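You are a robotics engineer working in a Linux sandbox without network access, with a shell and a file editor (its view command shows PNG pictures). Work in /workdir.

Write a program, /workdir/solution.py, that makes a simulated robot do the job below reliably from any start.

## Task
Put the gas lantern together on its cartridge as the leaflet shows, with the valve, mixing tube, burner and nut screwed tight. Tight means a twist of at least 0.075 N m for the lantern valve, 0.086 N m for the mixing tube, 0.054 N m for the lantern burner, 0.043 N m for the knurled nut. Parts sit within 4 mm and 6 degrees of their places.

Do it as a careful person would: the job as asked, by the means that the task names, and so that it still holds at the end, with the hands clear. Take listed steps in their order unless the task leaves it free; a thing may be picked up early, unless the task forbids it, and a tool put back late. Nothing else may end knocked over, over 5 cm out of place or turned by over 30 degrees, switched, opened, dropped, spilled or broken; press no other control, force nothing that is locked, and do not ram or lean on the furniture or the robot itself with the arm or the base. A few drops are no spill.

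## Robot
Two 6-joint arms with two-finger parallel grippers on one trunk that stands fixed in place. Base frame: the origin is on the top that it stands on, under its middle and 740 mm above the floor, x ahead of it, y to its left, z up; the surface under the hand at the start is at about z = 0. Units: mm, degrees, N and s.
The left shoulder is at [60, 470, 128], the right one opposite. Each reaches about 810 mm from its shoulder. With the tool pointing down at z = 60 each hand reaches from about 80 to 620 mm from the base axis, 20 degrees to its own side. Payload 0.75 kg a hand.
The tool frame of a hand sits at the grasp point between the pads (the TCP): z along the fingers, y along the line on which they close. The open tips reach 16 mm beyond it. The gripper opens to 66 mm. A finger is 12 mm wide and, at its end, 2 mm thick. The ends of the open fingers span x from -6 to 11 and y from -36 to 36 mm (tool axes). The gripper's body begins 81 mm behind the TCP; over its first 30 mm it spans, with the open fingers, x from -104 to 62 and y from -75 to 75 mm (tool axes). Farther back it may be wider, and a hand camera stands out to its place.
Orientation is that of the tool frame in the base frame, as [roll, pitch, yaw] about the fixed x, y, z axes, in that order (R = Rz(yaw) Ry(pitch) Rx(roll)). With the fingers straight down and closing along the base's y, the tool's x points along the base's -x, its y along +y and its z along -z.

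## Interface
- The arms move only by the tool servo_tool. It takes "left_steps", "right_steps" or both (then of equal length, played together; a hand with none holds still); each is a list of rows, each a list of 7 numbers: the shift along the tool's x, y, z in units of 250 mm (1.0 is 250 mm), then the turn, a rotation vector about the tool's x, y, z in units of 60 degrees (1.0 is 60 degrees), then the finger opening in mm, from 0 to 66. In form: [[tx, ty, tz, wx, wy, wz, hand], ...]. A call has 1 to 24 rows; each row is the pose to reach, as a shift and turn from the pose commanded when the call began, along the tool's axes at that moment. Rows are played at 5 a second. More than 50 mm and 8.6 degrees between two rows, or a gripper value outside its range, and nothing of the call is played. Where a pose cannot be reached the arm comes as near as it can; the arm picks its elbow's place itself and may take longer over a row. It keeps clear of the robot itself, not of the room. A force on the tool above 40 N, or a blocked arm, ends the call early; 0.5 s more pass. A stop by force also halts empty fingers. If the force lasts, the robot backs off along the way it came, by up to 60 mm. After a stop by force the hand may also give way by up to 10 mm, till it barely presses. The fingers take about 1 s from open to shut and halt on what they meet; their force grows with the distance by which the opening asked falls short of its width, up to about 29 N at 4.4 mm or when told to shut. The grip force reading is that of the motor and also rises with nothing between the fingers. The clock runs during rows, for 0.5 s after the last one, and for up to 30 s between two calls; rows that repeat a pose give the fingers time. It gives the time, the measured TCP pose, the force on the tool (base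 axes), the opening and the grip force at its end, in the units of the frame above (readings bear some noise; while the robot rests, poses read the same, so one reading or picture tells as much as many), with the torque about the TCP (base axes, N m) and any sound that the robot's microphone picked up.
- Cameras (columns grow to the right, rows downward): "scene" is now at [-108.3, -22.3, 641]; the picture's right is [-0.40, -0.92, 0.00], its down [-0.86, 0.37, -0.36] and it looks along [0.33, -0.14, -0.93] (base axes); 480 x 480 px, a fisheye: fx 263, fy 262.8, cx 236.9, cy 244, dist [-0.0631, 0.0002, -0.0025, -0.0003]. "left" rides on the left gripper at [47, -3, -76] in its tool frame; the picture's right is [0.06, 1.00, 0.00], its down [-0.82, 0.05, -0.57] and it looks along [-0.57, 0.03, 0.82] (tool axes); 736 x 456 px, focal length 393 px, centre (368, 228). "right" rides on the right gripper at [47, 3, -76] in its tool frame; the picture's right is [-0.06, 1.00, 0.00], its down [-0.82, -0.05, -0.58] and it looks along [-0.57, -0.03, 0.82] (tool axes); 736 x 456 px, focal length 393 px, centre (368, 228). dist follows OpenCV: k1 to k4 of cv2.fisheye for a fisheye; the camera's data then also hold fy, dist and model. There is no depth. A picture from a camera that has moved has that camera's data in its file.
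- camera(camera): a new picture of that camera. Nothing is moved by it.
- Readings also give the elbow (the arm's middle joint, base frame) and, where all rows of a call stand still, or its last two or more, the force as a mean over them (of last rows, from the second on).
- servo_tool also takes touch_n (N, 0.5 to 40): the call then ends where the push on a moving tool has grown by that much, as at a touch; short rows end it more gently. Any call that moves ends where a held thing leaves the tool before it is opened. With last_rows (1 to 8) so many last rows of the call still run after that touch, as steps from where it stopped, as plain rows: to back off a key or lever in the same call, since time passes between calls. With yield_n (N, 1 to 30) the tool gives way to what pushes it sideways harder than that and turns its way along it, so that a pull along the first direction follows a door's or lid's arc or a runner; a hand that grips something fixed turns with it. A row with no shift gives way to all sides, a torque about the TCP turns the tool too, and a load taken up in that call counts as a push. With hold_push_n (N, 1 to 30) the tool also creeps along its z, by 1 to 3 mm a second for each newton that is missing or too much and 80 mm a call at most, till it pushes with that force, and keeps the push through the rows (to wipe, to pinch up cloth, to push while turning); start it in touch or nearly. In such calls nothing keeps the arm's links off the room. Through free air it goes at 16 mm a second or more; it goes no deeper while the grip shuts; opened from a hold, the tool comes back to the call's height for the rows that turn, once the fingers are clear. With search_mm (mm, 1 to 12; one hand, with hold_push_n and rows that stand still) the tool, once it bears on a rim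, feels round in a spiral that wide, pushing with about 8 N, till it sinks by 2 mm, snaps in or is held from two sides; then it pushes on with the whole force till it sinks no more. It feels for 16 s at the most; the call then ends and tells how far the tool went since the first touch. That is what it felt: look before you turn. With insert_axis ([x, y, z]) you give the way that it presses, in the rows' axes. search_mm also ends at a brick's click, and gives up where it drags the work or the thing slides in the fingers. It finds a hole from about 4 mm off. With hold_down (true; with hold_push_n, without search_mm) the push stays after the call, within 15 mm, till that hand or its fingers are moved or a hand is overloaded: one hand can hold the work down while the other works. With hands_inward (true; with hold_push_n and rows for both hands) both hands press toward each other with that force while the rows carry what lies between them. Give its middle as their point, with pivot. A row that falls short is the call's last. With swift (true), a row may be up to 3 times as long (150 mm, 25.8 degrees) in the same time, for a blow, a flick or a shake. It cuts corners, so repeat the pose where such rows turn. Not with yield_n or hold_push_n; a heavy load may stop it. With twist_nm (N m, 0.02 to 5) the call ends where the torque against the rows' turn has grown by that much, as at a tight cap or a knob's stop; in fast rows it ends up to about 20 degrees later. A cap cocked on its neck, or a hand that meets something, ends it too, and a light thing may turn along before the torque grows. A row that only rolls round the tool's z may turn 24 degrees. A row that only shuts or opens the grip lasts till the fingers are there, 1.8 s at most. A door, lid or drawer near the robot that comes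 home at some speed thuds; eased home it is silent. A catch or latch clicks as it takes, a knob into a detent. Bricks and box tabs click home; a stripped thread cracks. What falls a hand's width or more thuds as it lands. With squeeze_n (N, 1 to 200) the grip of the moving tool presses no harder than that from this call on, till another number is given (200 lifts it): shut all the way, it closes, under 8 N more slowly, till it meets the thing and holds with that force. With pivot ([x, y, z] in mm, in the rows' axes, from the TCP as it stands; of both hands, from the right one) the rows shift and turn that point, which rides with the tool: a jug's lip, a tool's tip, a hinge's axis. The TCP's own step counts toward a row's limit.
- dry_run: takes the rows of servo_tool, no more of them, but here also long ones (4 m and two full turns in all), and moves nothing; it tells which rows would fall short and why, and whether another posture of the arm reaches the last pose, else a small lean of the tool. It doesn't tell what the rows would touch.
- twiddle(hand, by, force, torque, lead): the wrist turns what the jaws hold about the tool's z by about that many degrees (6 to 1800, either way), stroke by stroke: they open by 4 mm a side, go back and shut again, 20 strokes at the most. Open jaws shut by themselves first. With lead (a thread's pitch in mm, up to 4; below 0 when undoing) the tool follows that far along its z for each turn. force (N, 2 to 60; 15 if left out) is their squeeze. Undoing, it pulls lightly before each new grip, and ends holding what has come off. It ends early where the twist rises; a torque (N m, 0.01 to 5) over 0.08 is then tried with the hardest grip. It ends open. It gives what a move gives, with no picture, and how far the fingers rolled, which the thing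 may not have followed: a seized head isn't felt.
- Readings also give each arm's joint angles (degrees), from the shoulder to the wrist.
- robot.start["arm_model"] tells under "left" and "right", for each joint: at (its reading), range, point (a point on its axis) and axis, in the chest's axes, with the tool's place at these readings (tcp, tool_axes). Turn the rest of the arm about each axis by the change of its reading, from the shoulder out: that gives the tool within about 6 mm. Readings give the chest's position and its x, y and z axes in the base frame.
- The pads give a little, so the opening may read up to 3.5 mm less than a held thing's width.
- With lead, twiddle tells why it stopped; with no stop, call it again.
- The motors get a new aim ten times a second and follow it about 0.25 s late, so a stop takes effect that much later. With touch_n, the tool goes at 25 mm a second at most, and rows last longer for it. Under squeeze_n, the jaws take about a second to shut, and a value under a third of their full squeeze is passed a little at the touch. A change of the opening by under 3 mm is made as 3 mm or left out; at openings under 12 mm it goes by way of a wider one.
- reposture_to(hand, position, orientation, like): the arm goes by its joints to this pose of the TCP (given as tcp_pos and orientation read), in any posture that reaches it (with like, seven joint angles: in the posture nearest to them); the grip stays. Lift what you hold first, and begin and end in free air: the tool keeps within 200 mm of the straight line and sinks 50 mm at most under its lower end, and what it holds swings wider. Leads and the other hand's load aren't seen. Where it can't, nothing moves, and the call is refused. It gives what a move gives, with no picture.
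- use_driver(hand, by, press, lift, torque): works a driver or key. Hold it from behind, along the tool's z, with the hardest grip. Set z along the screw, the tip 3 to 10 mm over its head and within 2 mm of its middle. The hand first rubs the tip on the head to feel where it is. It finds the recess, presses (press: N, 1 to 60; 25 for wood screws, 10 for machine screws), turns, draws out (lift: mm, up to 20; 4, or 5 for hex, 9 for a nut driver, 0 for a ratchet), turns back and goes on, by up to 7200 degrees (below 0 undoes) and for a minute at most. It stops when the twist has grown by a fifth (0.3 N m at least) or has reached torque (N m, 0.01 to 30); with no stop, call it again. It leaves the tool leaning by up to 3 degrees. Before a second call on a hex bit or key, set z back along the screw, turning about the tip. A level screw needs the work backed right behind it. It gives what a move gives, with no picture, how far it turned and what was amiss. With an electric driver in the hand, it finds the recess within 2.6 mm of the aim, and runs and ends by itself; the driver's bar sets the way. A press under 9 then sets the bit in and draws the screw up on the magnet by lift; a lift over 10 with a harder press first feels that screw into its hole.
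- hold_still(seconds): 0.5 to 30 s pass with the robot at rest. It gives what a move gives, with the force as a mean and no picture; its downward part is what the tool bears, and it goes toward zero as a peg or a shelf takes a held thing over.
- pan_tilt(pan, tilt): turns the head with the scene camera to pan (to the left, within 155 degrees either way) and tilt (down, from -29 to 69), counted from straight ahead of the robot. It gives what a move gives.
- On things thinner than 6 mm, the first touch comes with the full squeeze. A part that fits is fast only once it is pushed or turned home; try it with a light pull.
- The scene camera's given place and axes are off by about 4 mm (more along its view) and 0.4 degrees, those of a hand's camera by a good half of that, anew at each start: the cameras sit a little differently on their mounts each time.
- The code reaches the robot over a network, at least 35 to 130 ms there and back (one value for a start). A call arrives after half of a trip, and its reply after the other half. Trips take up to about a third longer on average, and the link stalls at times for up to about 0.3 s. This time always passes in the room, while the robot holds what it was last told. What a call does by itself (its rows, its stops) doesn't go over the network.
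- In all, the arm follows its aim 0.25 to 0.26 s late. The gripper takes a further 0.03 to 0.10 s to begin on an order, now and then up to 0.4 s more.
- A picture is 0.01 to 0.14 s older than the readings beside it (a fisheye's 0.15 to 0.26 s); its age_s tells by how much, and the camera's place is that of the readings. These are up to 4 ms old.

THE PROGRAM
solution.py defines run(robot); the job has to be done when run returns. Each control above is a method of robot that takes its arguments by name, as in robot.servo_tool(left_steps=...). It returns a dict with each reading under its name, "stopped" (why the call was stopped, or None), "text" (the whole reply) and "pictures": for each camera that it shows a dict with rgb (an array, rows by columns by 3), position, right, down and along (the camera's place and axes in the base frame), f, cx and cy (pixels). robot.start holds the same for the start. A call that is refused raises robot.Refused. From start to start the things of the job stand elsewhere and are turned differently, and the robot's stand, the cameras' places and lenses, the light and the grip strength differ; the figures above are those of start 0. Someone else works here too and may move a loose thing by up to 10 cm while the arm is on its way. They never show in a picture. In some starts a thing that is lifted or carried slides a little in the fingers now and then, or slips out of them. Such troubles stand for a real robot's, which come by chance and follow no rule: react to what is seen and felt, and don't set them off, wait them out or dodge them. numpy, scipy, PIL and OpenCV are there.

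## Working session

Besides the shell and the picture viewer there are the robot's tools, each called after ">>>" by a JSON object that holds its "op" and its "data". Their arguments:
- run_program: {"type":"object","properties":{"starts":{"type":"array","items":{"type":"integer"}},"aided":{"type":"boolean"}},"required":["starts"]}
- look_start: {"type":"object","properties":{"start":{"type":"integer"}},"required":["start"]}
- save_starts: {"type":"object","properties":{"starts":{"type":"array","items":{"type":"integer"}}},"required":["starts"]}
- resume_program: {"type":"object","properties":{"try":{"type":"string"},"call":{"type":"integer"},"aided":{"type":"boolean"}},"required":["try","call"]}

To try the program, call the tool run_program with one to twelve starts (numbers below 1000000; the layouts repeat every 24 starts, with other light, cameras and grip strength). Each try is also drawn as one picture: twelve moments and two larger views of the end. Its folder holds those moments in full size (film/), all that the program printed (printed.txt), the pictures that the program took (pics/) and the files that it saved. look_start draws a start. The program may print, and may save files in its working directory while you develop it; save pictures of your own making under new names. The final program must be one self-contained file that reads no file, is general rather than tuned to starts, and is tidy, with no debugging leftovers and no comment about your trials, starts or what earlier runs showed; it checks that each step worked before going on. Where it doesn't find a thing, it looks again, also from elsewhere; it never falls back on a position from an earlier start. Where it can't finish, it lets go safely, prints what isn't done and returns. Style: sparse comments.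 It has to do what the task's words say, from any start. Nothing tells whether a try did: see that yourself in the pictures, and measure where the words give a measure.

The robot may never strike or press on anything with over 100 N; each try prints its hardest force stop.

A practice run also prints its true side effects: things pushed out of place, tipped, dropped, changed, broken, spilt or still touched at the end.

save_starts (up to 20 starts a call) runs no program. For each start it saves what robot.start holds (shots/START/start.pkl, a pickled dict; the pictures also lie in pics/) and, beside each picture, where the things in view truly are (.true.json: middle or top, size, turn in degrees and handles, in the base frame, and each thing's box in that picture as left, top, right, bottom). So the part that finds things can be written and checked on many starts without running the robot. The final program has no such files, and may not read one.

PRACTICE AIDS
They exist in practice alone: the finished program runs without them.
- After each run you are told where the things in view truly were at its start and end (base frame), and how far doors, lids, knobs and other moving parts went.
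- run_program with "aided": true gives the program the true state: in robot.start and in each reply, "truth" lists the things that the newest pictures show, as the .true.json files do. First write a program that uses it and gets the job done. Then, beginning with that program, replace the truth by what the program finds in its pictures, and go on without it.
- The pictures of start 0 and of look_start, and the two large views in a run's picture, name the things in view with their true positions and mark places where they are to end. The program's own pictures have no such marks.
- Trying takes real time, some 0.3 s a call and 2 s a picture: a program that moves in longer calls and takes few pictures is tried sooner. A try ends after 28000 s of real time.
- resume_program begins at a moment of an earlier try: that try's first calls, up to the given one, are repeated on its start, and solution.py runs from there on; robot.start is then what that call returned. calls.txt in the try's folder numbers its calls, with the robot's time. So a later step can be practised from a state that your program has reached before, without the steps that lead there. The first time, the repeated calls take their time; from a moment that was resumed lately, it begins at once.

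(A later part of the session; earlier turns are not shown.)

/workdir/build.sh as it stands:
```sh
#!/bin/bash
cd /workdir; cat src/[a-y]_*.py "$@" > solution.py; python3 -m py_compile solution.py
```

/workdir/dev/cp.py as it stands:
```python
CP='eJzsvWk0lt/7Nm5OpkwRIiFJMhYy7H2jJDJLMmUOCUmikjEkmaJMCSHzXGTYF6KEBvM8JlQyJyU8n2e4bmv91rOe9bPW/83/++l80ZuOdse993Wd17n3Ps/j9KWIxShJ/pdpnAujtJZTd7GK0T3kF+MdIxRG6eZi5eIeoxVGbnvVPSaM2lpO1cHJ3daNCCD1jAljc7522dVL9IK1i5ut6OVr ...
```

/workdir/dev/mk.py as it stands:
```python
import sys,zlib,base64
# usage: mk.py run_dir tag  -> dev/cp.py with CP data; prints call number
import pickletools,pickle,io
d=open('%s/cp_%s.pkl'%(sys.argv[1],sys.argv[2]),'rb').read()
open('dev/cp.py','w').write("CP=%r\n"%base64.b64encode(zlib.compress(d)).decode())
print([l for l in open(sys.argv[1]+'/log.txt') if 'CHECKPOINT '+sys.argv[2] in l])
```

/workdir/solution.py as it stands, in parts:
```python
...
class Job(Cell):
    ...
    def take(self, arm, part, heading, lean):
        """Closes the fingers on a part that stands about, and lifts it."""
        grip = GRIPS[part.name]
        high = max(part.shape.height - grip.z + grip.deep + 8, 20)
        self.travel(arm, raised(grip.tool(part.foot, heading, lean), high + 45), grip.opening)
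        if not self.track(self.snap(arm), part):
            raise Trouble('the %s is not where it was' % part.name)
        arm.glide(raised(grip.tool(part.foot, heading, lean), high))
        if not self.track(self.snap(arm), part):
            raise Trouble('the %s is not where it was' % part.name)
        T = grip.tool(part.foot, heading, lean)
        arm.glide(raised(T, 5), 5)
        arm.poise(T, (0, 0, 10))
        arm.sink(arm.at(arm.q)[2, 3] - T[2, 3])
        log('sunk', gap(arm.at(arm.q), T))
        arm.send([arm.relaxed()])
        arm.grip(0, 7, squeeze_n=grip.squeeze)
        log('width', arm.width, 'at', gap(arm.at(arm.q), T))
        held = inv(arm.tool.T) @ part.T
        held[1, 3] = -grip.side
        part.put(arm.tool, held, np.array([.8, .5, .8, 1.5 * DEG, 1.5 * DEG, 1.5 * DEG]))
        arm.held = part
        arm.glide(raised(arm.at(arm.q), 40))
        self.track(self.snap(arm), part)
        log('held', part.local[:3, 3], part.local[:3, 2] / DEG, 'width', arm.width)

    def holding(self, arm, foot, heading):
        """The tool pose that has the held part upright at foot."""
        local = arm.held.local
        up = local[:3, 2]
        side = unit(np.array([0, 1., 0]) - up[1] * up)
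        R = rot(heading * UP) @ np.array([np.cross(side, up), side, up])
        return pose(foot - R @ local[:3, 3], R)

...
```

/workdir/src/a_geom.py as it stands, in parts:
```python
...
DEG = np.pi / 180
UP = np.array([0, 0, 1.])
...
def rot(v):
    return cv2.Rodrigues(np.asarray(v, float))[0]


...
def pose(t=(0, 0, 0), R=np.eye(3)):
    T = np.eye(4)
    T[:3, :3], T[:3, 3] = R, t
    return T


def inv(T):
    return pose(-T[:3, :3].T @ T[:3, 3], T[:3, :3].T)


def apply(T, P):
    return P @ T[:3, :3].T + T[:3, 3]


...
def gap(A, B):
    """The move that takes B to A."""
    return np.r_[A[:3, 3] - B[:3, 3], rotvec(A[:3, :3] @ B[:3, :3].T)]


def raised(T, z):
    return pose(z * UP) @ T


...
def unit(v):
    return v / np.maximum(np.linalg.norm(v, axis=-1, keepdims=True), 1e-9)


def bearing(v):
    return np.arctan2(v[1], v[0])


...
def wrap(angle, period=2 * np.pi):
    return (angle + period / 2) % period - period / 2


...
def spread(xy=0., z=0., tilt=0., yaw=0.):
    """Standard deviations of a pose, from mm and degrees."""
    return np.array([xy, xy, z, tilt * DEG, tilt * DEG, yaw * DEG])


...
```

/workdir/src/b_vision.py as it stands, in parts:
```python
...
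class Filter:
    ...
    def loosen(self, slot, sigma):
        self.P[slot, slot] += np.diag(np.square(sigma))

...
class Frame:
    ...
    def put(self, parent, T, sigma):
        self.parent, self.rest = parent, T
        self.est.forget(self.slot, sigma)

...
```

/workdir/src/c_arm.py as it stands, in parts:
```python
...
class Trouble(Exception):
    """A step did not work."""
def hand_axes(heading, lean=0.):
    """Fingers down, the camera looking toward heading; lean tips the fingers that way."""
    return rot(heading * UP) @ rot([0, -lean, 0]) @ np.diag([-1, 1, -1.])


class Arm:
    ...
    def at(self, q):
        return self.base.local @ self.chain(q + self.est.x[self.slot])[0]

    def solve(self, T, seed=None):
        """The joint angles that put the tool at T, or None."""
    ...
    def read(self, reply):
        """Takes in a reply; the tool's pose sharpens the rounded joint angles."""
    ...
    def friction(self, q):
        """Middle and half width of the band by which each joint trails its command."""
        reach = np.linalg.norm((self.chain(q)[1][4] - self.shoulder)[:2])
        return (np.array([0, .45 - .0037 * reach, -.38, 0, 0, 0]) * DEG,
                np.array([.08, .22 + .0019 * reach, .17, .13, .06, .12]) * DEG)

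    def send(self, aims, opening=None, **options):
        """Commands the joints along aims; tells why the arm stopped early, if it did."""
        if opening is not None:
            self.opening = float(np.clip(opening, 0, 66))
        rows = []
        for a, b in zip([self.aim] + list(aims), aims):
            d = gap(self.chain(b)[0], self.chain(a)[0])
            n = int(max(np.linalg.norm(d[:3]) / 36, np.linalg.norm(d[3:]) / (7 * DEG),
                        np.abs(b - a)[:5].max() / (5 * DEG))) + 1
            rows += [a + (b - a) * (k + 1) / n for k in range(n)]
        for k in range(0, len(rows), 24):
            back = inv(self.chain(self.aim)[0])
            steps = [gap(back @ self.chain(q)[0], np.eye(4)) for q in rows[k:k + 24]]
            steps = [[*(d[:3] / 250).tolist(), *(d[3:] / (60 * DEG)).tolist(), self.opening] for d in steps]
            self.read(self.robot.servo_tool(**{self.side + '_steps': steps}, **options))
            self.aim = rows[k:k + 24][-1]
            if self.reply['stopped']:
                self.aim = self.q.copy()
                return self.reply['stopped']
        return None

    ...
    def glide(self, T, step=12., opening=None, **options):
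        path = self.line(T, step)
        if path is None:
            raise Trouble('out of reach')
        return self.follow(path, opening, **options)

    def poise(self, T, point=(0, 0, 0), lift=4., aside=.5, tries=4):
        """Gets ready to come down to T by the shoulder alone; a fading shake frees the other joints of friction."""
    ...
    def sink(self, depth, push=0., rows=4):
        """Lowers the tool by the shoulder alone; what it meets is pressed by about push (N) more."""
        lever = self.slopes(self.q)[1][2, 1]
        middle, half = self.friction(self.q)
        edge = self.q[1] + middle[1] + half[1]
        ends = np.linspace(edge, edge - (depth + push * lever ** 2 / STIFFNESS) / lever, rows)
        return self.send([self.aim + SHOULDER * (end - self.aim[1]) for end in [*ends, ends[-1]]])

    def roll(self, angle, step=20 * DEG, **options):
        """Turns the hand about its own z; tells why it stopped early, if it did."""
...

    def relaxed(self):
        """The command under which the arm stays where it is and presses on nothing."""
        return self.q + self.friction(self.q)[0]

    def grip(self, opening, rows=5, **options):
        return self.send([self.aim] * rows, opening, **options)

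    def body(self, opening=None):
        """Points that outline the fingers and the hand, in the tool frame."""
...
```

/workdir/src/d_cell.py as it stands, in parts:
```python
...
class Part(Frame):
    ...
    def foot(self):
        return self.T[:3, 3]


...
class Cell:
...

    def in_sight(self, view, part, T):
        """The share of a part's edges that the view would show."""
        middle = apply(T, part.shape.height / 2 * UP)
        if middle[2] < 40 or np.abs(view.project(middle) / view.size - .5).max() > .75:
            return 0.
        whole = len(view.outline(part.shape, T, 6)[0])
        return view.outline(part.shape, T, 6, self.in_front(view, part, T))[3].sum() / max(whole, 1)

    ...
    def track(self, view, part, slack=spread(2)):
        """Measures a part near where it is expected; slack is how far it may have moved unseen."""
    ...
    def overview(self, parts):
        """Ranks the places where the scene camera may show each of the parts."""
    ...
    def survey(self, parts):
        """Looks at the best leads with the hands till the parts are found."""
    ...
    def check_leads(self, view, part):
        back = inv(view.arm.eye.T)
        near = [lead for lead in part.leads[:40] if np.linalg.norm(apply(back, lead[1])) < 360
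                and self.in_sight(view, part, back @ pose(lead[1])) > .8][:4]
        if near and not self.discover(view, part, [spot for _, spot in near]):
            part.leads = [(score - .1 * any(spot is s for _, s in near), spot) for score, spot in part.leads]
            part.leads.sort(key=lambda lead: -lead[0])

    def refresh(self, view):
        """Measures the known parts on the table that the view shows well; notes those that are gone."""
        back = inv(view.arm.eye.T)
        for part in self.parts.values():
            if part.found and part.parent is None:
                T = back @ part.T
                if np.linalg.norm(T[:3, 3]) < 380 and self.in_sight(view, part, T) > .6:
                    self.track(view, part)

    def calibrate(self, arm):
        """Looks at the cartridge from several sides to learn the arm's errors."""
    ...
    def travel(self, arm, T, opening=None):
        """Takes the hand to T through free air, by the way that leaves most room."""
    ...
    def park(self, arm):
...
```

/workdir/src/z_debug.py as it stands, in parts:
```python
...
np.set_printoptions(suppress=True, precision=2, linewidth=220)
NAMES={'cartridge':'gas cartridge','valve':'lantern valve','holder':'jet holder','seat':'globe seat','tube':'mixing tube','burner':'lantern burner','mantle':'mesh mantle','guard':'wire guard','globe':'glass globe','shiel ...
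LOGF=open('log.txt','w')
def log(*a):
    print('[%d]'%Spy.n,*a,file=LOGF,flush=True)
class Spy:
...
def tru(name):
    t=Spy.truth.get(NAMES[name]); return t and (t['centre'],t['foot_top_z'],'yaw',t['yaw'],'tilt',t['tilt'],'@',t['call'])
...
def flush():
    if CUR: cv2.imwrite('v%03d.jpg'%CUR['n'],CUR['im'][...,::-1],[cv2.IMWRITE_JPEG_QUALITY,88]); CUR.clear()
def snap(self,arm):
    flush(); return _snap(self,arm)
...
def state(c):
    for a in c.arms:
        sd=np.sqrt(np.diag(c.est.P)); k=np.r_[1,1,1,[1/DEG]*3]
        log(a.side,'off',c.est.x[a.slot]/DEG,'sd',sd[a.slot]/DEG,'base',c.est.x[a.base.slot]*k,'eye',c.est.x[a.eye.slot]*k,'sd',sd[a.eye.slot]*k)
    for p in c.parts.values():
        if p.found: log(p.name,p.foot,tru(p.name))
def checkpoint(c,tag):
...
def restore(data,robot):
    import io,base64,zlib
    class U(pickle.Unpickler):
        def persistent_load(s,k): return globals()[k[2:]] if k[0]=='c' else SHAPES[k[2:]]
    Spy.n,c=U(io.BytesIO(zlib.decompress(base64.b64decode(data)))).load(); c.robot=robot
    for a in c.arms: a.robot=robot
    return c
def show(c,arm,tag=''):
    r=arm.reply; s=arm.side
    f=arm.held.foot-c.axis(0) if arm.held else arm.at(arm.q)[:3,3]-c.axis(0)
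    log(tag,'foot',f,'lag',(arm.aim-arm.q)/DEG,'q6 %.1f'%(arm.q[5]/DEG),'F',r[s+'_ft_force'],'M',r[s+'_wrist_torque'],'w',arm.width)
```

```bash
cd /workdir && cat > src/e_job.py <<'E'


# ---------------------------------------------------------------- the job

class Step:
    """How a part is held and where it goes.

    It is held at height z, side from its axis, with the finger tips deep beyond that point. Its foot has to
    pass over at the height over, has to find its way in at entry and ends at home; thread is the way that
    it is screwed, and twist what makes it tight (N m).
    """

    def __init__(self, z, deep, width, opening, over, entry, home, thread=0., twist=0., side=0., squeeze=200,
                 leans=(0,)):
        self.z, self.deep, self.width, self.opening, self.side = z, deep, width, opening, side
        self.over, self.entry, self.home, self.thread, self.twist = over, entry, home, thread, twist
        self.squeeze, self.leans = squeeze, np.radians(leans)

    def tool(self, foot, heading, lean):
        R = hand_axes(heading, lean)
        return pose(foot + self.z * UP + R @ [0, self.side, self.deep - 16], R)


LEAFLET = {
    'valve': Step(38, 5.5, 15.6, 30, 95, 95, 86, thread=3, twist=.075),
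    'jet': Step(14, 4, 11.3, 26, 130, 130, 122),
    'seat': Step(11.5, 2, 2, 16, 143, 130, 116, side=40.9),
    'tube': Step(15, 6, 27.5, 42, 143, 130, 118, thread=3, twist=.086),
    'burner': Step(11, 5, 23.8, 40, 173, 173, 164, thread=3, twist=.054),
    'mantle': Step(16, 6, 28, 42, 258, 258, 182.5, squeeze=4, leans=(0, 15, 30, 45, 60)),
    'guard': Step(69, 8, 2.6, 16, 258, 131, 118, side=36.3, leans=(45, 55, 65)),
    'globe': Step(88, 7, 59.8, 66, 258, 125, 118, squeeze=12, leans=(0, 30, 45, 55, 65)),
    'shield': Step(9.5, 4, 22.2, 38, 258, 258, 218, leans=(0, 15, 30, 45)),
    'hood': Step(19, 4, 36, 52, 258, 258, 232, leans=(0, 15, 30, 45)),
    'nut': Step(8, 4.5, 25.8, 40, 258, 258, 249, thread=3, twist=.043),
}


class Job(Cell):
    def axis(self, z):
        return self.cartridge.foot * [1, 1, 0] + z * UP

    def stack(self):
        return [self.cartridge] + [part for part in self.parts.values() if part.parent is self.cartridge]

    # ---- planning

    def best_heading(self, arm, part, foot, lean, lift, ignored, headings=None):
        """The best rating and heading with which the arm can hold a part at foot and raise it by lift."""
        step, radial, best = LEAFLET[part.name], arm.radial(foot), (-np.inf, None)
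        hull, obstacles = arm.body(step.opening), self.obstacles(part, *ignored)
        for heading in radial + np.arange(-165, 166, 15) * DEG if headings is None else headings:
            T = step.tool(foot, heading, lean)
            room = min(self.room(apply(raised(T, z), hull), obstacles) for z in (0, 30, 60))
            rating = min(room, 22) - 3 * abs(wrap(heading - radial)) - 4 * lean
            if room > 0 and rating > best[0]:
                ends = [arm.solve(raised(T, z)) for z in (0, lift)]
                if all(q is not None for q in ends):
                    best = max(best, (rating - 6 * max(abs(q[3]) for q in ends), heading))
        return best

    def plan(self, part):
        """The arm, its lean and its headings at the part and at the lantern; None if no arm can do both."""
        step, best = LEAFLET[part.name], (-np.inf, None)
        flats = bearing(part.T[:, 0]) + np.arange(6) * np.pi / 3 if part.name == 'jet' else None
        for arm in self.arms:
            for lean in step.leans:
                there = self.best_heading(arm, part, self.axis(step.home), lean, step.over - step.home + 14, self.stack())
                if there[1] is not None:
                    here = self.best_heading(arm, part, part.foot, lean, 70, [part.parent], flats)
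                    if here[0] + there[0] > best[0]:
                        best = (here[0] + there[0], (arm, lean, here[1], there[1]))
        log('plan', part.name, best[0], best[1] and (best[1][0].side, np.degrees(best[1][1:])))
        return best[1]

    # ---- handling

    def look(self, arm, *parts):
        """Measures the parts in a new picture; tells whether the first was seen."""
        view = self.snap(arm)
        return [self.track(view, part) for part in parts if self.in_sight(view, part) > .15 or part is parts[0]][0]

    def close_on(self, arm, part, heading, lean):
        step = LEAFLET[part.name]
        T = step.tool(part.foot, heading, lean)
        arm.poise(T, (0, 0, 10))
        arm.sink(arm.at(arm.q)[2, 3] - T[2, 3])
        log('sunk', gap(arm.at(arm.q), T))
        arm.ease()
        arm.grip(0, 7, squeeze_n=step.squeeze)
        log('width', arm.width)
        held = inv(arm.tool.T) @ part.T
        held[1, 3] = -step.side
        part.put(arm.tool, held, np.array([.8, .5, .8, 1.5 * DEG, 1.5 * DEG, 1.5 * DEG]))
        arm.held = part

    def take(self, arm, part, heading, lean):
        """Closes the fingers on a part that stands about, and lifts it."""
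        step, sought = LEAFLET[part.name], part.parent or part
        high = max(part.shape.height - step.z + step.deep + 8, 20)
        self.travel(arm, raised(step.tool(part.foot, heading, lean), high + 35), step.opening)
        for z in (high, 5):
            if not self.look(arm, sought):
                raise Trouble('the %s is not where it was' % part.name)
            arm.glide(raised(step.tool(part.foot, heading, lean), z), 8)
        self.close_on(arm, part, heading, lean)
        arm.glide(raised(arm.at(arm.q), 40))
        self.look(arm, part)
        log('held', part.local[:3, 3], part.local[:3, 2] / DEG, 'width', arm.width)

    def holding(self, arm, foot, heading):
        """The tool pose that has the held part upright at foot."""
        local = arm.held.local
        up = local[:3, 2]
        side = unit(np.array([0, 1., 0]) - up[1] * up)
        R = rot(heading * UP) @ np.array([np.cross(side, up), side, up])
        return pose(foot - R @ local[:3, 3], R)

    def lower(self, arm, part, heading):
        """Brings the held part down the lantern's axis till it rests."""
        step, below = LEAFLET[part.name], self.stack()
        below = [self.cartridge] + below[1:][-2:]
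        self.travel(arm, self.holding(arm, self.axis(step.over + 10), heading))
        self.look(arm, part, *below)
        for entry in sorted({step.over, step.entry}, reverse=True):
            if entry < step.over:
                arm.glide(self.holding(arm, self.axis(entry + 5), heading), 6)
                self.look(arm, part, *below)
            for _ in range(5):
                arm.poise(self.holding(arm, self.axis(entry), heading), part.local[:3, 3], 4)
                arm.sink(part.foot[2] - entry + 5, 1)
                show(self, arm, 'entry')
                if part.foot[2] < entry - 2.5:
                    break
                arm.glide(self.holding(arm, self.axis(entry + 5), heading))
                self.look(arm, part, *below)
            else:
                raise Trouble('the %s does not go on' % part.name)
        rest = step.home + step.thread
        if part.foot[2] > rest + 12:
            arm.glide(self.holding(arm, self.axis(rest + 6), heading), 6)
            show(self, arm, 'slid')
        arm.sink(max(part.foot[2] - rest, 0), 2.5)
        show(self, arm, 'rests')

    def release(self, arm):
        """Opens the fingers on the part, which then counts to the lantern."""
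        part = arm.held
        arm.ease()
        T = inv(self.cartridge.T) @ part.T
        arm.grip(LEAFLET[part.name].opening)
        part.put(self.cartridge, pose(T[2, 3] * UP, rot(bearing(T[:, 0]) * UP)), spread(.3, 1.5, .6))
        self.est.loosen(self.cartridge.slot, spread(.7))
        arm.held = None

    def screw(self, arm, part):
        """Turns the held part clockwise, stroke by stroke, till it is tight."""
        step, end = LEAFLET[part.name], 168 * DEG
        for _ in range(12):
            arm.sink(0, 5)
            while end - arm.sense * arm.q[5] > 8 * DEG:
                if arm.roll(end - 6 * DEG - arm.sense * arm.q[5], 7 * DEG, twist_nm=.09) is None:
                    break
                show(self, arm, 'stop')
                arm.sink(0, 10)
                for _ in range(4):
                    arm.roll(1.2 * DEG)
                    twist = self.robot.hold_still(seconds=.5)[arm.side + '_wrist_torque'][2]
                    show(self, arm, 'twist %.2f' % twist)
                    if twist > 1.5 * step.twist + .05:
                        return
            show(self, arm, 'stroke')
            self.release(arm)
            arm.roll(-end - arm.sense * arm.q[5])
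            self.look(arm, part, self.cartridge)
            log('now at', part.local[:3, 3], tru(part.name), tru('cartridge'))
            self.close_on(arm, part, bearing(-arm.at(arm.q)[:, 0]), 0)
        raise Trouble('the %s does not get tight' % part.name)

    def mount(self, part):
        step = LEAFLET[part.name]
        arm, lean, here, there = self.plan(part)
        self.take(arm, part, here, lean)
        checkpoint(self, part.name + '_held')
        self.lower(arm, part, there)
        if step.thread:
            self.screw(arm, part)
        self.release(arm)
        T = arm.at(arm.q)
        arm.glide(raised(T, part.shape.height - step.z + step.deep + 5) if lean == 0 else T @ pose(-45 * UP))
        self.look(arm, part, self.cartridge)
        log('MOUNTED', part.name, part.local[:3, 3], part.local[:3, 2] / DEG, tru(part.name), tru('cartridge'))
E
python3 - <<'E'
p='/workdir/src/c_arm.py'; s=open(p).read()
i=s.index("    def relaxed(self"); j=s.index("    def grip(self")
s=s[:i]+'''    def ease(self):
        """Stops pressing."""
        self.send([self.q + self.friction(self.q)[0]] * 2)

'''+s[j:]
open(p,'w').write(s)
p='/workdir/src/d_cell.py'; s=open(p).read()
s=s.replace('''    def in_sight(self, view, part, T):
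        """The share of a part's edges that the view would show."""
''','''    def in_sight(self, view, part, spot=None):
        """The share of a part's edges that the view would show."""
        T = inv(view.arm.eye.T) @ (part.T if spot is None else pose(spot))
''')
s=s.replace("self.in_sight(view, part, back @ pose(lead[1])) > .8","self.in_sight(view, part, lead[1]) > .8")
s=s.replace("self.in_sight(view, part, T) > .6","self.in_sight(view, part) > .6")
s=s.replace("STEPS","TIERS").replace("steps = TIERS","tiers = TIERS").replace("in steps]","in tiers]")
open(p,'w').write(s)
E
cat > dev/x4.py <<'E'
def run(robot):
    robot=Spy(robot)
    try:
        if 'CP' in globals(): c=restore(CP,robot)
        else:
            c=Job(robot)
            for a in c.arms: c.park(a)
            todo=[p for p in c.parts.values() if p.name!='jet']
            c.overview(todo)
            for a in c.arms: c.calibrate(a)
            log('survey',c.survey(todo),'cpu',time.process_time()); state(c)
            checkpoint(c,'survey')
        for a in c.arms: a.sense=np.sign(a.axes[0,2])
        jet=c.parts['jet']
        if jet.parent is None: jet.put(c.parts['holder'],pose(4*UP),spread(.1,.2,.3))
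        for name in LEAFLET:
            part=c.parts[name]
            if part.parent is not c.cartridge:
                part.found=True; c.mount(part); checkpoint(c,name)
    finally: flush()
E
python3 dev/mk.py runs/012_start21 survey; ./build.sh src/z_debug.py dev/cp.py dev/x4.py
cat > lg.sh <<'E'
#!/bin/bash
# lg.sh run [from-pattern]
sed -n "/${2:-.}/,\$p" /workdir/runs/$1*/log.txt | sed 's/  */ /g; s/\[ /[/g; s/\.0,/,/g; s/\.0\]/]/g' | grep -v -E -- "${3:-->|poise}" | cut -c1-${4:-190}
E
chmod +x lg.sh
```

```text
['[36] CHECKPOINT survey\n']
```

>>> {"op": "resume_program", "data": {"try": "runs/012_start21", "call": 36, "aided": true}}

```text
start 21: the program crashed; ended at 898 s after 392 calls; force stops 0; side effects: lan globe is still touched; lan guard does not stay where it was left; picture: runs/017_start21/film.png
truly, at the start (base frame, mm): globe seat middle [80.0, 293.0, 8.0], turned -64.0 degrees; mesh mantle middle [295.0, 290.0, 15.0], turned -59.0 degrees; wire guard middle [263.0, -171.0, 36.0], turned -87.0 degrees; glass globe middle [281.0, -306.0, 50.0], turned -86.0 degrees; heat shield middle [175.0, -139.0, 7.0], turned -90.0 degrees; lantern hood middle [55.0, -270.0, 13.0], turned -95.0 degrees; lantern valve middle [55.0, 177.0, 22.0], turned -71.0 degrees; mixing tube middle [281.0, 71.0, 28.0], turned -99.0 degrees; lantern burner middle [383.0, 183.0, 47.0], turned -107.0 degrees; knurled nut middle [149.0, -241.0, 10.0], turned -85.0 degrees; lantern leaflet middle [447.0, -197.0, 133.0], turned -84.0 degrees; gas cartridge middle [178.0, 0.0, 48.0], turned -90.0 degrees; jet holder middle [128.0, 188.0, 6.0], turned -99.0 degrees
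truly, at the end (base frame, mm): globe seat middle [173.0, 1.0, 125.0], turned -68.0 degrees; mesh mantle middle [174.0, 2.0, 200.0], turned -90.0 degrees; wire guard middle [171.0, -6.0, 164.0], turned -82.0 degrees; glass globe middle [157.0, -53.0, 225.0], turned -3.0 degrees; heat shield middle [175.0, -139.0, 7.0], turned -90.0 degrees; lantern hood middle [55.0, -270.0, 13.0], turned -95.0 degrees; mixing tube middle [174.0, 1.0, 148.0], turned 153.0 degrees; lantern burner middle [174.0, 3.0, 213.0], turned -146.0 degrees; knurled nut middle [149.0, -241.0, 10.0], turned -85.0 degrees; gas cartridge middle [182.0, -1.0, 48.0], turned -94.0 degrees; jet holder middle [128.0, 189.0, 6.0], turned -99.0 degrees; lantern leaflet middle [447.0, -197.0, 133.0], turned -84.0 degrees
Traceback (most recent call last):
  File "solution.py", line 1295, in run
    part.found=True; c.mount(part); checkpoint(c,name)
                     ~~~~~~~^^^^^^
  File "solution.py", line 1193, in mount
    self.lower(arm, part, there)
    ~~~~~~~~~~^^^^^^^^^^^^^^^^^^
  File "solution.py", line 1146, in lower
    raise Trouble('the %s does not go on' % part.name)
<run_path>.Trouble: the globe does not go on
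```

```bash
cd /workdir && ./lg.sh 017
```

```text
[36] plan valve 42.39775138453254 ('left', array([0. , -89.18, -76.6 ]))
[39] fit valve score 0.70 n 296 share 1.00 d 187 (0.1s)
[41] fit valve score 0.69 n 358 share 1.00 d 153 (0.1s)
[44] sunk [-0.47 -1.18 0.21 -0.01 -0.01 -0. ]
[46] width 14.9
[48] fit valve score 0.77 n 244 share 0.62 d 132 (0.1s)
[48] held [1.63 0.15 48.2 ] [-0.79 -0.23 -57.29] width 14.9
[48] CHECKPOINT valve_held
[50] fit valve score 0.71 n 244 share 0.62 d 132 (0.1s)
[50] fit cartridge score 0.65 n 163 share 0.57 d 232 (0.0s)
[53] entry foot [-0.05 0.64 89.37] lag [0.03 -0.15 -0.37 0. -0.13 0.02] q6 2.7 F [-0.9, 6.3, -2.5] M [-0.14, 0, 0.03] w 14.9
[54] rests foot [-0.03 0.49 89.4 ] lag [0.03 0.17 -0.32 -0. -0.15 0.02] q6 2.7 F [-1.7, 6.8, 1.4] M [-0.11, 0.03, -0.02] w 14.9
[57] stroke foot [-0.44 -1.15 88.92] lag [-0.06 0.42 -0.27 -0.06 -0.54 -0.28] q6 -161.6 F [-1.4, 1.5, 14.4] M [0.3, 0.05, 0.03] w 14.9
[61] fit valve score 0.68 n 330 share 0.85 d 133 (0.1s)
[61] fit cartridge score 0.66 n 179 share 0.57 d 219 (0.0s)
[61] now at [0.3 0.04 89.05] ([176, 7, 111], [89, 133], 'yaw', 136, 'tilt', 0, '@', 61) ([178, 0, 48], [0, 95], 'yaw', -90, 'tilt', 0, '@', 61)
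[63] sunk [-0.19 -0.12 1.38 -0. 0. 0. ]
[65] width 14.9
[69] stroke foot [0.13 0.25 88.1 ] lag [0.05 0.3 -0.31 -0.02 -0.04 -0.61] q6 -161.4 F [-1.6, 6.7, 1.8] M [-0.23, 0.13, 0.03] w 14.9
[73] fit valve score 0.66 n 332 share 0.86 d 134 (0.1s)
[73] fit cartridge score 0.67 n 183 share 0.58 d 219 (0.0s)
[73] now at [0.03 0.18 88.4 ] ([172, 9, 110], [88, 132], 'yaw', 167, 'tilt', 0, '@', 73) ([178, 0, 48], [0, 95], 'yaw', -90, 'tilt', 0, '@', 73)
[76] sunk [0.08 0.11 1.66 -0. -0. -0. ]
[78] width 14.9
[82] stroke foot [0.17 -0.08 87.63] lag [0.07 0.21 -0.12 -0.2 -0.33 -0.28] q6 -161.7 F [-2.1, 6.1, 6.6] M [-0.06, 0.06, 0.05] w 14.9
[86] fit valve score 0.66 n 334 share 0.87 d 136 (0.1s)
[86] fit cartridge score 0.65 n 190 share 0.58 d 219 (0.0s)
[86] now at [0.01 0.24 87.37] ([167, 9, 109], [87, 131], 'yaw', -163, 'tilt', 0, '@', 86) ([178, 0, 48], [0, 95], 'yaw', -90, 'tilt', 0, '@', 86)
[90] sunk [-0.28 -0.66 -0.04 -0. 0. 0. ]
[92] width 14.9
[95] REPLY servo_tool stopped in row 16 (left hand): the torque grew by the amount asked; the commanded pose is now the measured one []
[95] stop foot [1.16 0.31 86.29] lag [0. 0. 0. 0. 0. 0.] q6 -88.5 F [0.8, -3.6, 1.8] M [-0.02, 0.04, -0.15] w 14.9
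[98] twist 0.06 foot [1.11 0.47 86.24] lag [0.02 1.16 0.07 -0.05 -0.11 -1.23] q6 -88.5 F [-1.8, 5.4, 1.6] M [-0.31, -0.06, 0.07] w 14.7
[100] twist 0.21 foot [1.15 0.52 86.22] lag [0.04 1.12 0.12 -0.07 -0.17 -1.52] q6 -89.4 F [-1.7, 6.1, 1.8] M [-0.21, -0.06, 0.2] w 14.9
[104] fit valve score 0.72 n 340 share 1.00 d 159 (0.1s)
[104] fit cartridge score 0.71 n 171 share 0.57 d 244 (0.0s)
[104] MOUNTED valve [0.13 0.11 86.15] [-0.04 0.14 57.3 ] ([162, -5, 108], [86, 130], 'yaw', -60, 'tilt', 0, '@', 104) ([179, -1, 48], [0, 95], 'yaw', -90, 'tilt', 0, '@', 104)
[104] CHECKPOINT valve
[104] plan jet 43.554720028977115 ('left', array([0. , 290.93, -76.73]))
[106] fit holder score 0.74 n 208 share 0.91 d 173 (0.1s)
[108] fit holder score 0.67 n 287 share 0.89 d 138 (0.1s)
[114] sunk [-0.42 0.7 0.24 0. -0. -0. ]
[116] width 11.1
[118] fit jet score 0.63 n 75 share 0.57 d 114 (0.1s)
[118] held [-1.19 0.01 26.78] [1.14 0.08 -57.28] width 11.1
[118] CHECKPOINT jet_held
[120] fit jet score 0.60 n 74 share 0.56 d 114 (0.1s)
[120] fit cartridge score 0.64 n 152 share 0.55 d 248 (0.0s)
[120] fit valve score 0.65 n 232 share 0.80 d 165 (0.0s)
[125] entry foot [-0.16 0.07 128.28] lag [0. 0.34 -0.47 -0. -0.01 0.01] q6 3.0 F [-0.6, 2.2, 3] M [0.06, 0.02, 0.02] w 11.1
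[127] fit jet score 0.64 n 71 share 0.58 d 114 (0.1s)
[127] fit cartridge score 0.66 n 156 share 0.55 d 242 (0.0s)
[127] fit valve score 0.67 n 206 share 0.71 d 159 (0.0s)
[129] entry foot [0.03 -0.91 123.31] lag [0. -0.21 -0.41 -0.01 0.21 0.05] q6 2.6 F [-0.4, 1.8, 0] M [0, -0.02, 0] w 11.1
[130] rests foot [0.06 -0.67 120.7 ] lag [0.01 0.04 -0.5 -0.01 0.25 0.05] q6 2.6 F [0.6, -2.8, 3.8] M [0.13, 0.05, -0.01] w 11.1
[134] fit jet score 0.66 n 108 share 1.00 d 126 (0.1s)
[134] fit cartridge score 0.69 n 164 share 0.58 d 243 (0.0s)
[134] MOUNTED jet [-0.16 -0.13 121.14] [-0.11 -0.07 57.3 ] ([170, -1, 131], [120, 141], 'yaw', -107, 'tilt', 0, '@', 134) ([179, -1, 48], [0, 95], 'yaw', -90, 'tilt', 0, '@', 134)
[134] CHECKPOINT jet
[134] plan seat 43.947892355037325 ('left', array([0. , -83.64, -76.72]))
[136] fit seat score 0.71 n 608 share 0.59 d 170 (0.1s)
[138] fit seat score 0.68 n 753 share 0.59 d 137 (0.1s)
[144] sunk [-0.15 -0.17 0.19 -0. -0. -0. ]
[146] width 1.1
[148] fit seat score 0.61 n 536 share 0.36 d 117 (0.1s)
[148] held [5.43 -40.19 25.99] [-0.28 -0.79 -57.29] width 1.1
[148] CHECKPOINT seat_held
[150] fit seat score 0.63 n 541 share 0.36 d 117 (0.2s)
[150] fit cartridge score 0.78 n 84 share 0.36 d 261 (0.0s)
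[150] fit jet score 0.53 n 43 share 1.00 d 146 (0.0s)
[155] entry foot [0.32 -0.55 138.06] lag [0.02 -0.04 -0.42 0.08 0.08 0.03] q6 -2.4 F [-0.5, 3, 0.6] M [0.15, 0.03, 0.02] w 1.1
[157] fit seat score 0.64 n 544 share 0.36 d 118 (0.2s)
[157] fit jet score 0.65 n 90 share 1.00 d 131 (0.0s)
[161] entry foot [-0. -0.35 125.12] lag [-0.02 -0.03 -0.48 -0.04 0.12 -0.01] q6 -2.4 F [-1.5, 3.7, 0.8] M [0.01, 0, -0.03] w 1.1
[162] rests foot [0.28 0.48 115.87] lag [0.04 0. -0.33 -0.03 -0.19 0.02] q6 -2.4 F [-2.6, 7.8, 0.3] M [-0.11, 0.01, 0.01] w 1.1
[166] fit seat score 0.68 n 661 share 0.49 d 126 (0.2s)
[166] fit cartridge score 0.80 n 87 share 0.38 d 236 (0.0s)
[166] MOUNTED seat [-0.29 0.43 116.74] [-0.04 0. 57.3 ] ([170, 0, 124], [116, 131], 'yaw', -65, 'tilt', 0, '@', 166) ([179, -1, 48], [0, 95], 'yaw', -90, 'tilt', 0, '@', 166)
[166] CHECKPOINT seat
[166] plan tube 39.48061314191338 ('left', array([0. , 14.1 , -76.72]))
[168] fit tube score 0.61 n 221 share 1.00 d 200 (0.1s)
[170] fit tube score 0.64 n 274 share 1.00 d 164 (0.1s)
[176] sunk [0.67 0.4 0.09 0. 0. 0. ]
[178] width 26.9
[180] fit tube score 0.69 n 293 share 0.72 d 111 (0.1s)
[180] held [0.49 0. 24.78] [-0.26 -0.14 -57.3 ] width 26.9
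[180] CHECKPOINT tube_held
[182] fit tube score 0.66 n 291 share 0.71 d 111 (0.2s)
[182] fit seat score 0.68 n 588 share 0.62 d 144 (0.1s)
[184] entry foot [0.39 -0.48 136.11] lag [0.02 -0.31 -0.34 0. -0.04 0.03] q6 2.7 F [0.4, 4.7, -1.7] M [-0.04, -0.03, -0.03] w 26.9
[186] fit tube score 0.65 n 290 share 0.71 d 111 (0.2s)
[186] fit seat score 0.68 n 641 share 0.58 d 128 (0.1s)
[189] entry foot [0.33 -0.42 124.57] lag [0.01 -0.12 -0.41 0. 0.09 0.04] q6 2.6 F [-0.2, 4, 0.8] M [-0.07, -0.04, 0.03] w 26.9
[190] rests foot [0.01 0.22 122.44] lag [-0.01 0.31 -0.4 -0.01 -0.1 0.04] q6 2.6 F [-2.2, 12.2, 3.7] M [-0.14, 0.03, -0.01] w 26.7
[193] stroke foot [0.24 -0.61 121.94] lag [-0.05 0.38 -0.3 0.01 -0.21 -0.14] q6 -161.8 F [-1.5, 6.8, 5.7] M [0, -0.14, 0.05] w 26.7
[197] fit tube score 0.64 n 394 share 1.00 d 113 (0.1s)
[197] now at [0. -0.08 122.17] ([170, -1, 149], [122, 177], 'yaw', 8, 'tilt', 0, '@', 197) ([178, -1, 48], [0, 95], 'yaw', -90, 'tilt', 0, '@', 197)
[199] sunk [0.16 0.17 2.01 -0. -0. 0. ]
[201] width 26.5
[205] stroke foot [0.25 -0.13 121.16] lag [0.05 0.29 -0.22 -0.1 -0.16 -0.14] q6 -161.9 F [-1.3, 4.7, 6.2] M [0.12, 0.01, 0.04] w 26.5
[209] fit tube score 0.64 n 391 share 1.00 d 114 (0.1s)
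[209] now at [-0. -0.04 121.33] ([170, -1, 148], [121, 176], 'yaw', 40, 'tilt', 0, '@', 209) ([179, -1, 48], [0, 95], 'yaw', -90, 'tilt', 0, '@', 209)
[212] sunk [-0.05 -0.38 1.63 -0.01 -0. 0. ]
[214] width 26.2
[218] stroke foot [1.64 -0.79 120.14] lag [0.15 0.17 -0.06 0.13 -0.07 0.08] q6 -162.0 F [0.8, -0.5, 10.1] M [0.14, 0.01, 0.03] w 26.2
[222] fit tube score 0.65 n 393 share 1.00 d 114 (0.1s)
[222] now at [0.13 -0.06 120.37] ([171, -1, 147], [120, 175], 'yaw', 71, 'tilt', 0, '@', 222) ([180, -2, 48], [0, 95], 'yaw', -91, 'tilt', 0, '@', 222)
[225] sunk [0.45 -0. -0.84 0. -0. 0. ]
[227] width 26.2
[230] REPLY servo_tool stopped in row 20 (left hand): the torque grew by the amount asked; the commanded pose is now the measured one []
[230] stop foot [0.86 -0.02 119.3 ] lag [0. 0. 0. 0. 0. 0.] q6 -106.6 F [0.7, -1.7, 1.8] M [-0.06, 0.01, -0.17] w 26.2
[233] twist 0.07 foot [0.93 -0.05 119.15] lag [0.02 1.18 0.02 -0.02 -0.01 -1.29] q6 -106.5 F [-2.1, 6.5, 3.2] M [-0.18, -0.05, 0.09] w 26.2
[235] twist 0.16 foot [0.87 -0.06 119.15] lag [0.04 1.18 0.02 -0.08 -0.01 -1.38] q6 -107.6 F [-1.9, 6.7, 4.3] M [-0.31, -0.09, 0.14] w 26.2
[237] twist 0.18 foot [0.87 -0.07 119.22] lag [0.05 1.14 0.09 -0.11 -0.09 -1.21] q6 -109.0 F [-1.2, 5.9, 2.8] M [-0.34, -0.1, 0.19] w 26.2
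[241] fit tube score 0.73 n 271 share 1.00 d 164 (0.1s)
[241] MOUNTED tube [0.08 -0.05 120.07] [-0.04 0.16 57.3 ] ([171, -2, 147], [119, 174], 'yaw', 158, 'tilt', 0, '@', 241) ([180, -2, 48], [0, 95], 'yaw', -93, 'tilt', 0, '@', 241)
[241] CHECKPOINT tube
[241] plan burner 43.950070478305534 ('left', array([0. , -41.49, -76.6 ]))
[244] fit burner score 0.64 n 210 share 1.00 d 241 (0.1s)
[246] fit burner score 0.60 n 251 share 1.00 d 207 (0.1s)
[252] sunk [-0.8 -0.19 -0.28 0. 0. -0. ]
[254] width 23.1
[256] fit burner score 0.81 n 324 share 0.58 d 108 (0.3s)
[256] held [-0.35 -0.06 21.23] [0.26 -0.02 -57.3 ] width 23.1
[256] CHECKPOINT burner_held
[258] fit burner score 0.80 n 328 share 0.58 d 108 (0.2s)
[258] fit seat score 0.72 n 524 share 0.66 d 170 (0.1s)
[258] fit tube score 0.72 n 161 share 1.00 d 166 (0.0s)
[262] entry foot [0.09 -0.33 168.53] lag [-0.02 0.22 -0.73 -0.06 0.32 0.02] q6 2.9 F [-1.3, 4, 4.4] M [-0.15, -0.07, -0.01] w 23.1
[263] rests foot [-0.02 -0.1 168.46] lag [-0.02 0.25 -0.62 -0.07 0.14 0.02] q6 2.9 F [-1.2, 5.7, 2.6] M [0.04, 0.03, -0.01] w 23.1
[266] stroke foot [0.08 -0.04 167.68] lag [-0.05 0.22 -0.31 0.01 0.05 -0.37] q6 -161.6 F [0.6, -2, 13.3] M [0.3, -0.06, 0.03] w 23.1
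[270] fit burner score 0.70 n 453 share 0.79 d 106 (0.2s)
[270] now at [-0.01 -0.04 168.88] ([171, -2, 215], [168, 262], 'yaw', 53, 'tilt', 0, '@', 270) ([180, -2, 48], [0, 95], 'yaw', -93, 'tilt', 0, '@', 270)
[274] sunk [0.1 0.24 0.14 -0. 0. 0. ]
[276] width 23.1
[280] stroke foot [-0. -0.2 167.91] lag [-0.05 0.33 -0.2 0.01 -0.29 -0.1 ] q6 -161.9 F [-0.5, -0.1, 12.6] M [0.21, -0.1, 0] w 23.1
[284] fit burner score 0.72 n 458 share 0.81 d 108 (0.2s)
[284] now at [-0.03 -0.04 168.36] ([171, -2, 214], [167, 261], 'yaw', 84, 'tilt', 0, '@', 284) ([179, -2, 48], [0, 95], 'yaw', -92, 'tilt', 0, '@', 284)
[289] sunk [-0.51 0.19 2.31 -0.01 -0. -0. ]
[291] width 22.7
[295] stroke foot [0.16 -0.11 167.06] lag [0.07 0.3 -0.24 -0.02 -0.18 -0.18] q6 -161.8 F [-1.7, 8.6, 1] M [-0.06, -0.01, 0.01] w 22.5
[299] fit burner score 0.70 n 456 share 0.82 d 111 (0.2s)
[299] now at [0.01 0.01 167.21] ([171, -2, 213], [166, 260], 'yaw', 114, 'tilt', 0, '@', 299) ([179, -2, 48], [0, 95], 'yaw', -92, 'tilt', 0, '@', 299)
[302] sunk [-0.3 0.59 -0.18 0. 0. -0. ]
[304] width 23.1
[307] REPLY servo_tool stopped in row 17 (left hand): the torque grew by the amount asked; the commanded pose is now the measured one []
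[307] stop foot [1.72 0.77 166.15] lag [0. 0. 0. 0. 0. 0.] q6 -91.6 F [-0.1, -2.7, 1.9] M [-0.02, -0.04, -0.09] w 23.1
[310] twist 0.10 foot [1.73 0.69 166.1 ] lag [0. 1.17 0.04 -0. -0.03 -0.9 ] q6 -91.9 F [-1.5, 9.3, 1.1] M [-0.33, -0.07, 0.1] w 23.1
[312] twist 0.14 foot [1.78 0.82 166.08] lag [0.01 1.15 0.08 -0.01 -0.1 -1.19] q6 -92.8 F [0.3, -0.9, 10.1] M [0.14, -0.01, 0.14] w 23.1
[316] fit burner score 0.71 n 255 share 1.00 d 206 (0.1s)
[316] MOUNTED burner [0.16 0.05 165.22] [0.08 0.13 57.3 ] ([172, -1, 212], [165, 259], 'yaw', -147, 'tilt', 0, '@', 316) ([181, -2, 48], [0, 95], 'yaw', -94, 'tilt', 0, '@', 316)
[316] CHECKPOINT burner
[316] plan mantle 41.879989734295265 ('left', array([15. , -37.38, -76.52]))
[319] fit mantle score 0.71 n 183 share 1.00 d 165 (0.1s)
[321] fit mantle score 0.65 n 221 share 1.00 d 134 (0.1s)
[327] sunk [0.65 -0.45 1.6 -0. -0.01 -0. ]
[329] width 27.3
[331] fit mantle score 0.65 n 177 share 0.69 d 111 (0.1s)
[331] held [4.99 -0.13 26.83] [-14.88 0.33 -55.33] width 27.3
[331] CHECKPOINT mantle_held
[333] fit mantle score 0.65 n 178 share 0.69 d 111 (0.2s)
[333] fit burner score 0.76 n 165 share 0.77 d 202 (0.1s)
[338] entry foot [0.57 -0.16 253.79] lag [0.02 0.07 -0.25 -0.03 -0.17 0.01] q6 2.9 F [-1.2, 4.4, -1.7] M [0.12, 0.03, -0.03] w 27.3
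[339] slid foot [0.78 -0.64 192.2 ] lag [0.01 -2.27 -0.08 0.13 -0.29 0.1 ] q6 3.0 F [1.5, -8.2, 2.7] M [0.14, 0.04, -0.03] w 27.3
[340] rests foot [0.97 -2.23 182.09] lag [0.02 0.33 -0.32 0.07 0.07 0.01] q6 3.1 F [-0.2, 0.8, 5] M [0.12, 0.07, 0] w 27.1
[344] fit mantle score 0.59 n 181 share 1.00 d 149 (0.1s)
[344] MOUNTED mantle [0.03 -0.06 183.86] [0.07 0.03 57.3 ] ([172, -2, 199], [184, 214], 'yaw', -92, 'tilt', 0, '@', 344) ([181, -2, 48], [0, 95], 'yaw', -94, 'tilt', 0, '@', 344)
[344] CHECKPOINT mantle
[344] plan guard 30.32753381886647 ('left', array([45. , -87.18, -76.49]))
[347] fit guard score 0.68 n 140 share 0.15 d 182 (0.1s)
[349] fit guard score 0.49 n 479 share 0.42 d 155 (0.2s)
[353] sunk [-0.4 -0.53 0.37 -0. 0. 0. ]
[355] width 3.4
[357] fit guard score 0.40 n 505 share 0.37 d 134 (0.3s)
[357] held [51.13 -38.51 53.04] [-41.35 1.02 -39.65] width 3.4
[357] CHECKPOINT guard_held
[359] fit guard score 0.41 n 541 share 0.41 d 137 (0.2s)
[364] entry foot [1.2 -0.39 253.73] lag [0.01 0.38 -0.4 0.09 -0.17 -0.04] q6 -3.9 F [-1, 2.2, -1] M [0, -0.03, -0.02] w 3.1
[366] fit guard score 0.39 n 366 share 0.31 d 134 (0.2s)
[366] fit burner score 0.70 n 91 share 0.35 d 118 (0.1s)
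[366] fit mantle score 0.50 n 170 share 0.71 d 110 (0.0s)
[371] entry foot [-1.27 0.37 126.24] lag [-0. 0.15 -0.38 0.1 0.13 -0.21] q6 -7.3 F [-1.5, 3.7, -0.6] M [-0.02, -0.08, -0.01] w 3.1
[372] rests foot [-1.46 0.08 119.03] lag [0.01 0.46 -0.32 -0.12 0.13 0.06] q6 -7.6 F [-2.4, 4.8, 0.6] M [0.15, 0.1, -0.02] w 3.1
[376] fit guard score 0.53 n 364 share 0.53 d 179 (0.2s)
[376] MOUNTED guard [-0.1 -0.04 118.25] [-0.46 0.55 57.29] ([172, -1, 155], [119, 191], 'yaw', -82, 'tilt', 0, '@', 376) ([181, -2, 48], [0, 95], 'yaw', -94, 'tilt', 0, '@', 376)
[376] CHECKPOINT guard
[376] plan globe 39.62523225354951 ('right', array([30. , 36.47, 76.39]))
[379] fit globe score 0.54 n 151 share 0.32 d 217 (0.1s)
[381] fit globe score 0.44 n 346 share 0.59 d 183 (0.1s)
[387] sunk [-0.69 0.53 1.77 0. -0. -0. ]
[389] width 58.8
[391] fit globe score 0.27 n 381 share 0.57 d 165 (0.2s)
[391] held [42.46 0.8 89.25] [-26.57 -0.58 -50.76] width 58.6
[391] CHECKPOINT globe_held
[393] fit globe score 0.19 n 368 share 0.54 d 162 (0.2s)
[396] entry foot [0.94 0.45 254.39] lag [0.01 0.27 -0.36 0.08 -0.04 -0.02] q6 -3.8 F [-1.3, -1.1, 1] M [-0.28, 0.05, 0.01] w 58.6
[398] fit globe score 0.20 n 362 share 0.61 d 164 (0.2s)
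[398] fit mantle score 0.18 n 204 share 1.00 d 129 (0.0s)
[398] fit guard score 0.19 n 370 share 0.50 d 185 (0.1s)
[403] entry foot [0.78 0.07 125.43] lag [0.04 0.84 -0.39 0.02 -0.08 0.1 ] q6 -3.5 F [-2.2, -8.1, 11.3] M [-0.05, 0.02, 0.01] w 58.6
[405] fit globe score 0.20 n 359 share 0.63 d 166 (0.2s)
[405] fit mantle score 0.49 n 206 share 1.00 d 121 (0.0s)
[405] fit guard score 0.21 n 460 share 0.60 d 173 (0.1s)
[410] entry foot [0.01 0.72 125.67] lag [-0.05 0.78 -0.38 0.21 0.07 -0.11] q6 -3.2 F [-0.4, -9.2, 6.7] M [-0.28, 0.07, 0.01] w 58.6
[412] fit globe score 0.19 n 352 share 0.61 d 166 (0.2s)
[412] fit mantle score 0.47 n 209 share 1.00 d 120 (0.0s)
[412] fit guard score 0.20 n 373 share 0.53 d 172 (0.1s)
[415] entry foot [0.27 -0.12 125.41] lag [0.01 0.73 -0.29 0.12 -0.13 -0.01] q6 -3.4 F [-2, -9.8, 5.4] M [-0.11, 0.07, 0] w 58.6
[417] fit globe score 0.19 n 352 share 0.62 d 166 (0.2s)
[417] fit mantle score 0.47 n 206 share 1.00 d 121 (0.0s)
[417] fit guard score 0.24 n 452 share 0.62 d 173 (0.1s)
[421] entry foot [1.07 1.57 130.25] lag [-0.02 1.03 0.06 0.15 -0.08 -0.11] q6 -3.5 F [-1.6, -11, 9.8] M [0.07, -0.03, 0.01] w 58.6
[423] fit globe score 0.23 n 350 share 0.61 d 165 (0.2s)
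[423] fit mantle score 0.56 n 203 share 1.00 d 123 (0.0s)
[423] fit guard score 0.30 n 428 share 0.59 d 174 (0.1s)
[426] entry foot [0.24 0.83 124.62] lag [-0.09 0.7 -0.43 0.22 0.22 -0.4 ] q6 -2.7 F [-1.5, -9.3, 7.9] M [-0.08, 0.1, 0.01] w 58.6
[428] fit globe score 0.22 n 336 share 0.63 d 165 (0.2s)
[428] fit mantle score 0.55 n 209 share 1.00 d 120 (0.0s)
[428] fit guard score 0.26 n 481 share 0.64 d 174 (0.1s)
```

```bash
cd /workdir && cat > mont.py <<'E'
import sys,cv2,numpy as np,glob
# mont.py run n1 n2 ... -> /tmp/m.jpg (overlay pictures by call number)
d=glob.glob('/workdir/runs/%s*'%sys.argv[1])[0]; ims=[]
for n in sys.argv[2:]:
    im=cv2.imread('%s/v%03d.jpg'%(d,int(n)))
    if im is None: print('missing',n); continue
    if len(sys.argv)>3: im=cv2.resize(im,(736,456),interpolation=cv2.INTER_AREA)
    cv2.putText(im,n,(5,20),0,.7,(0,255,0),2); ims.append(im)
if len(ims)>1:
    while len(ims)%2: ims.append(ims[0]*0)
    ims=[np.vstack([np.hstack(ims[i:i+2]) for i in range(0,len(ims),2)])]
cv2.imwrite('/tmp/m.jpg',ims[0],[cv2.IMWRITE_JPEG_QUALITY,92])
E
python3 mont.py 017 357 376 381 391 398 412
```

```text
(no output)
```

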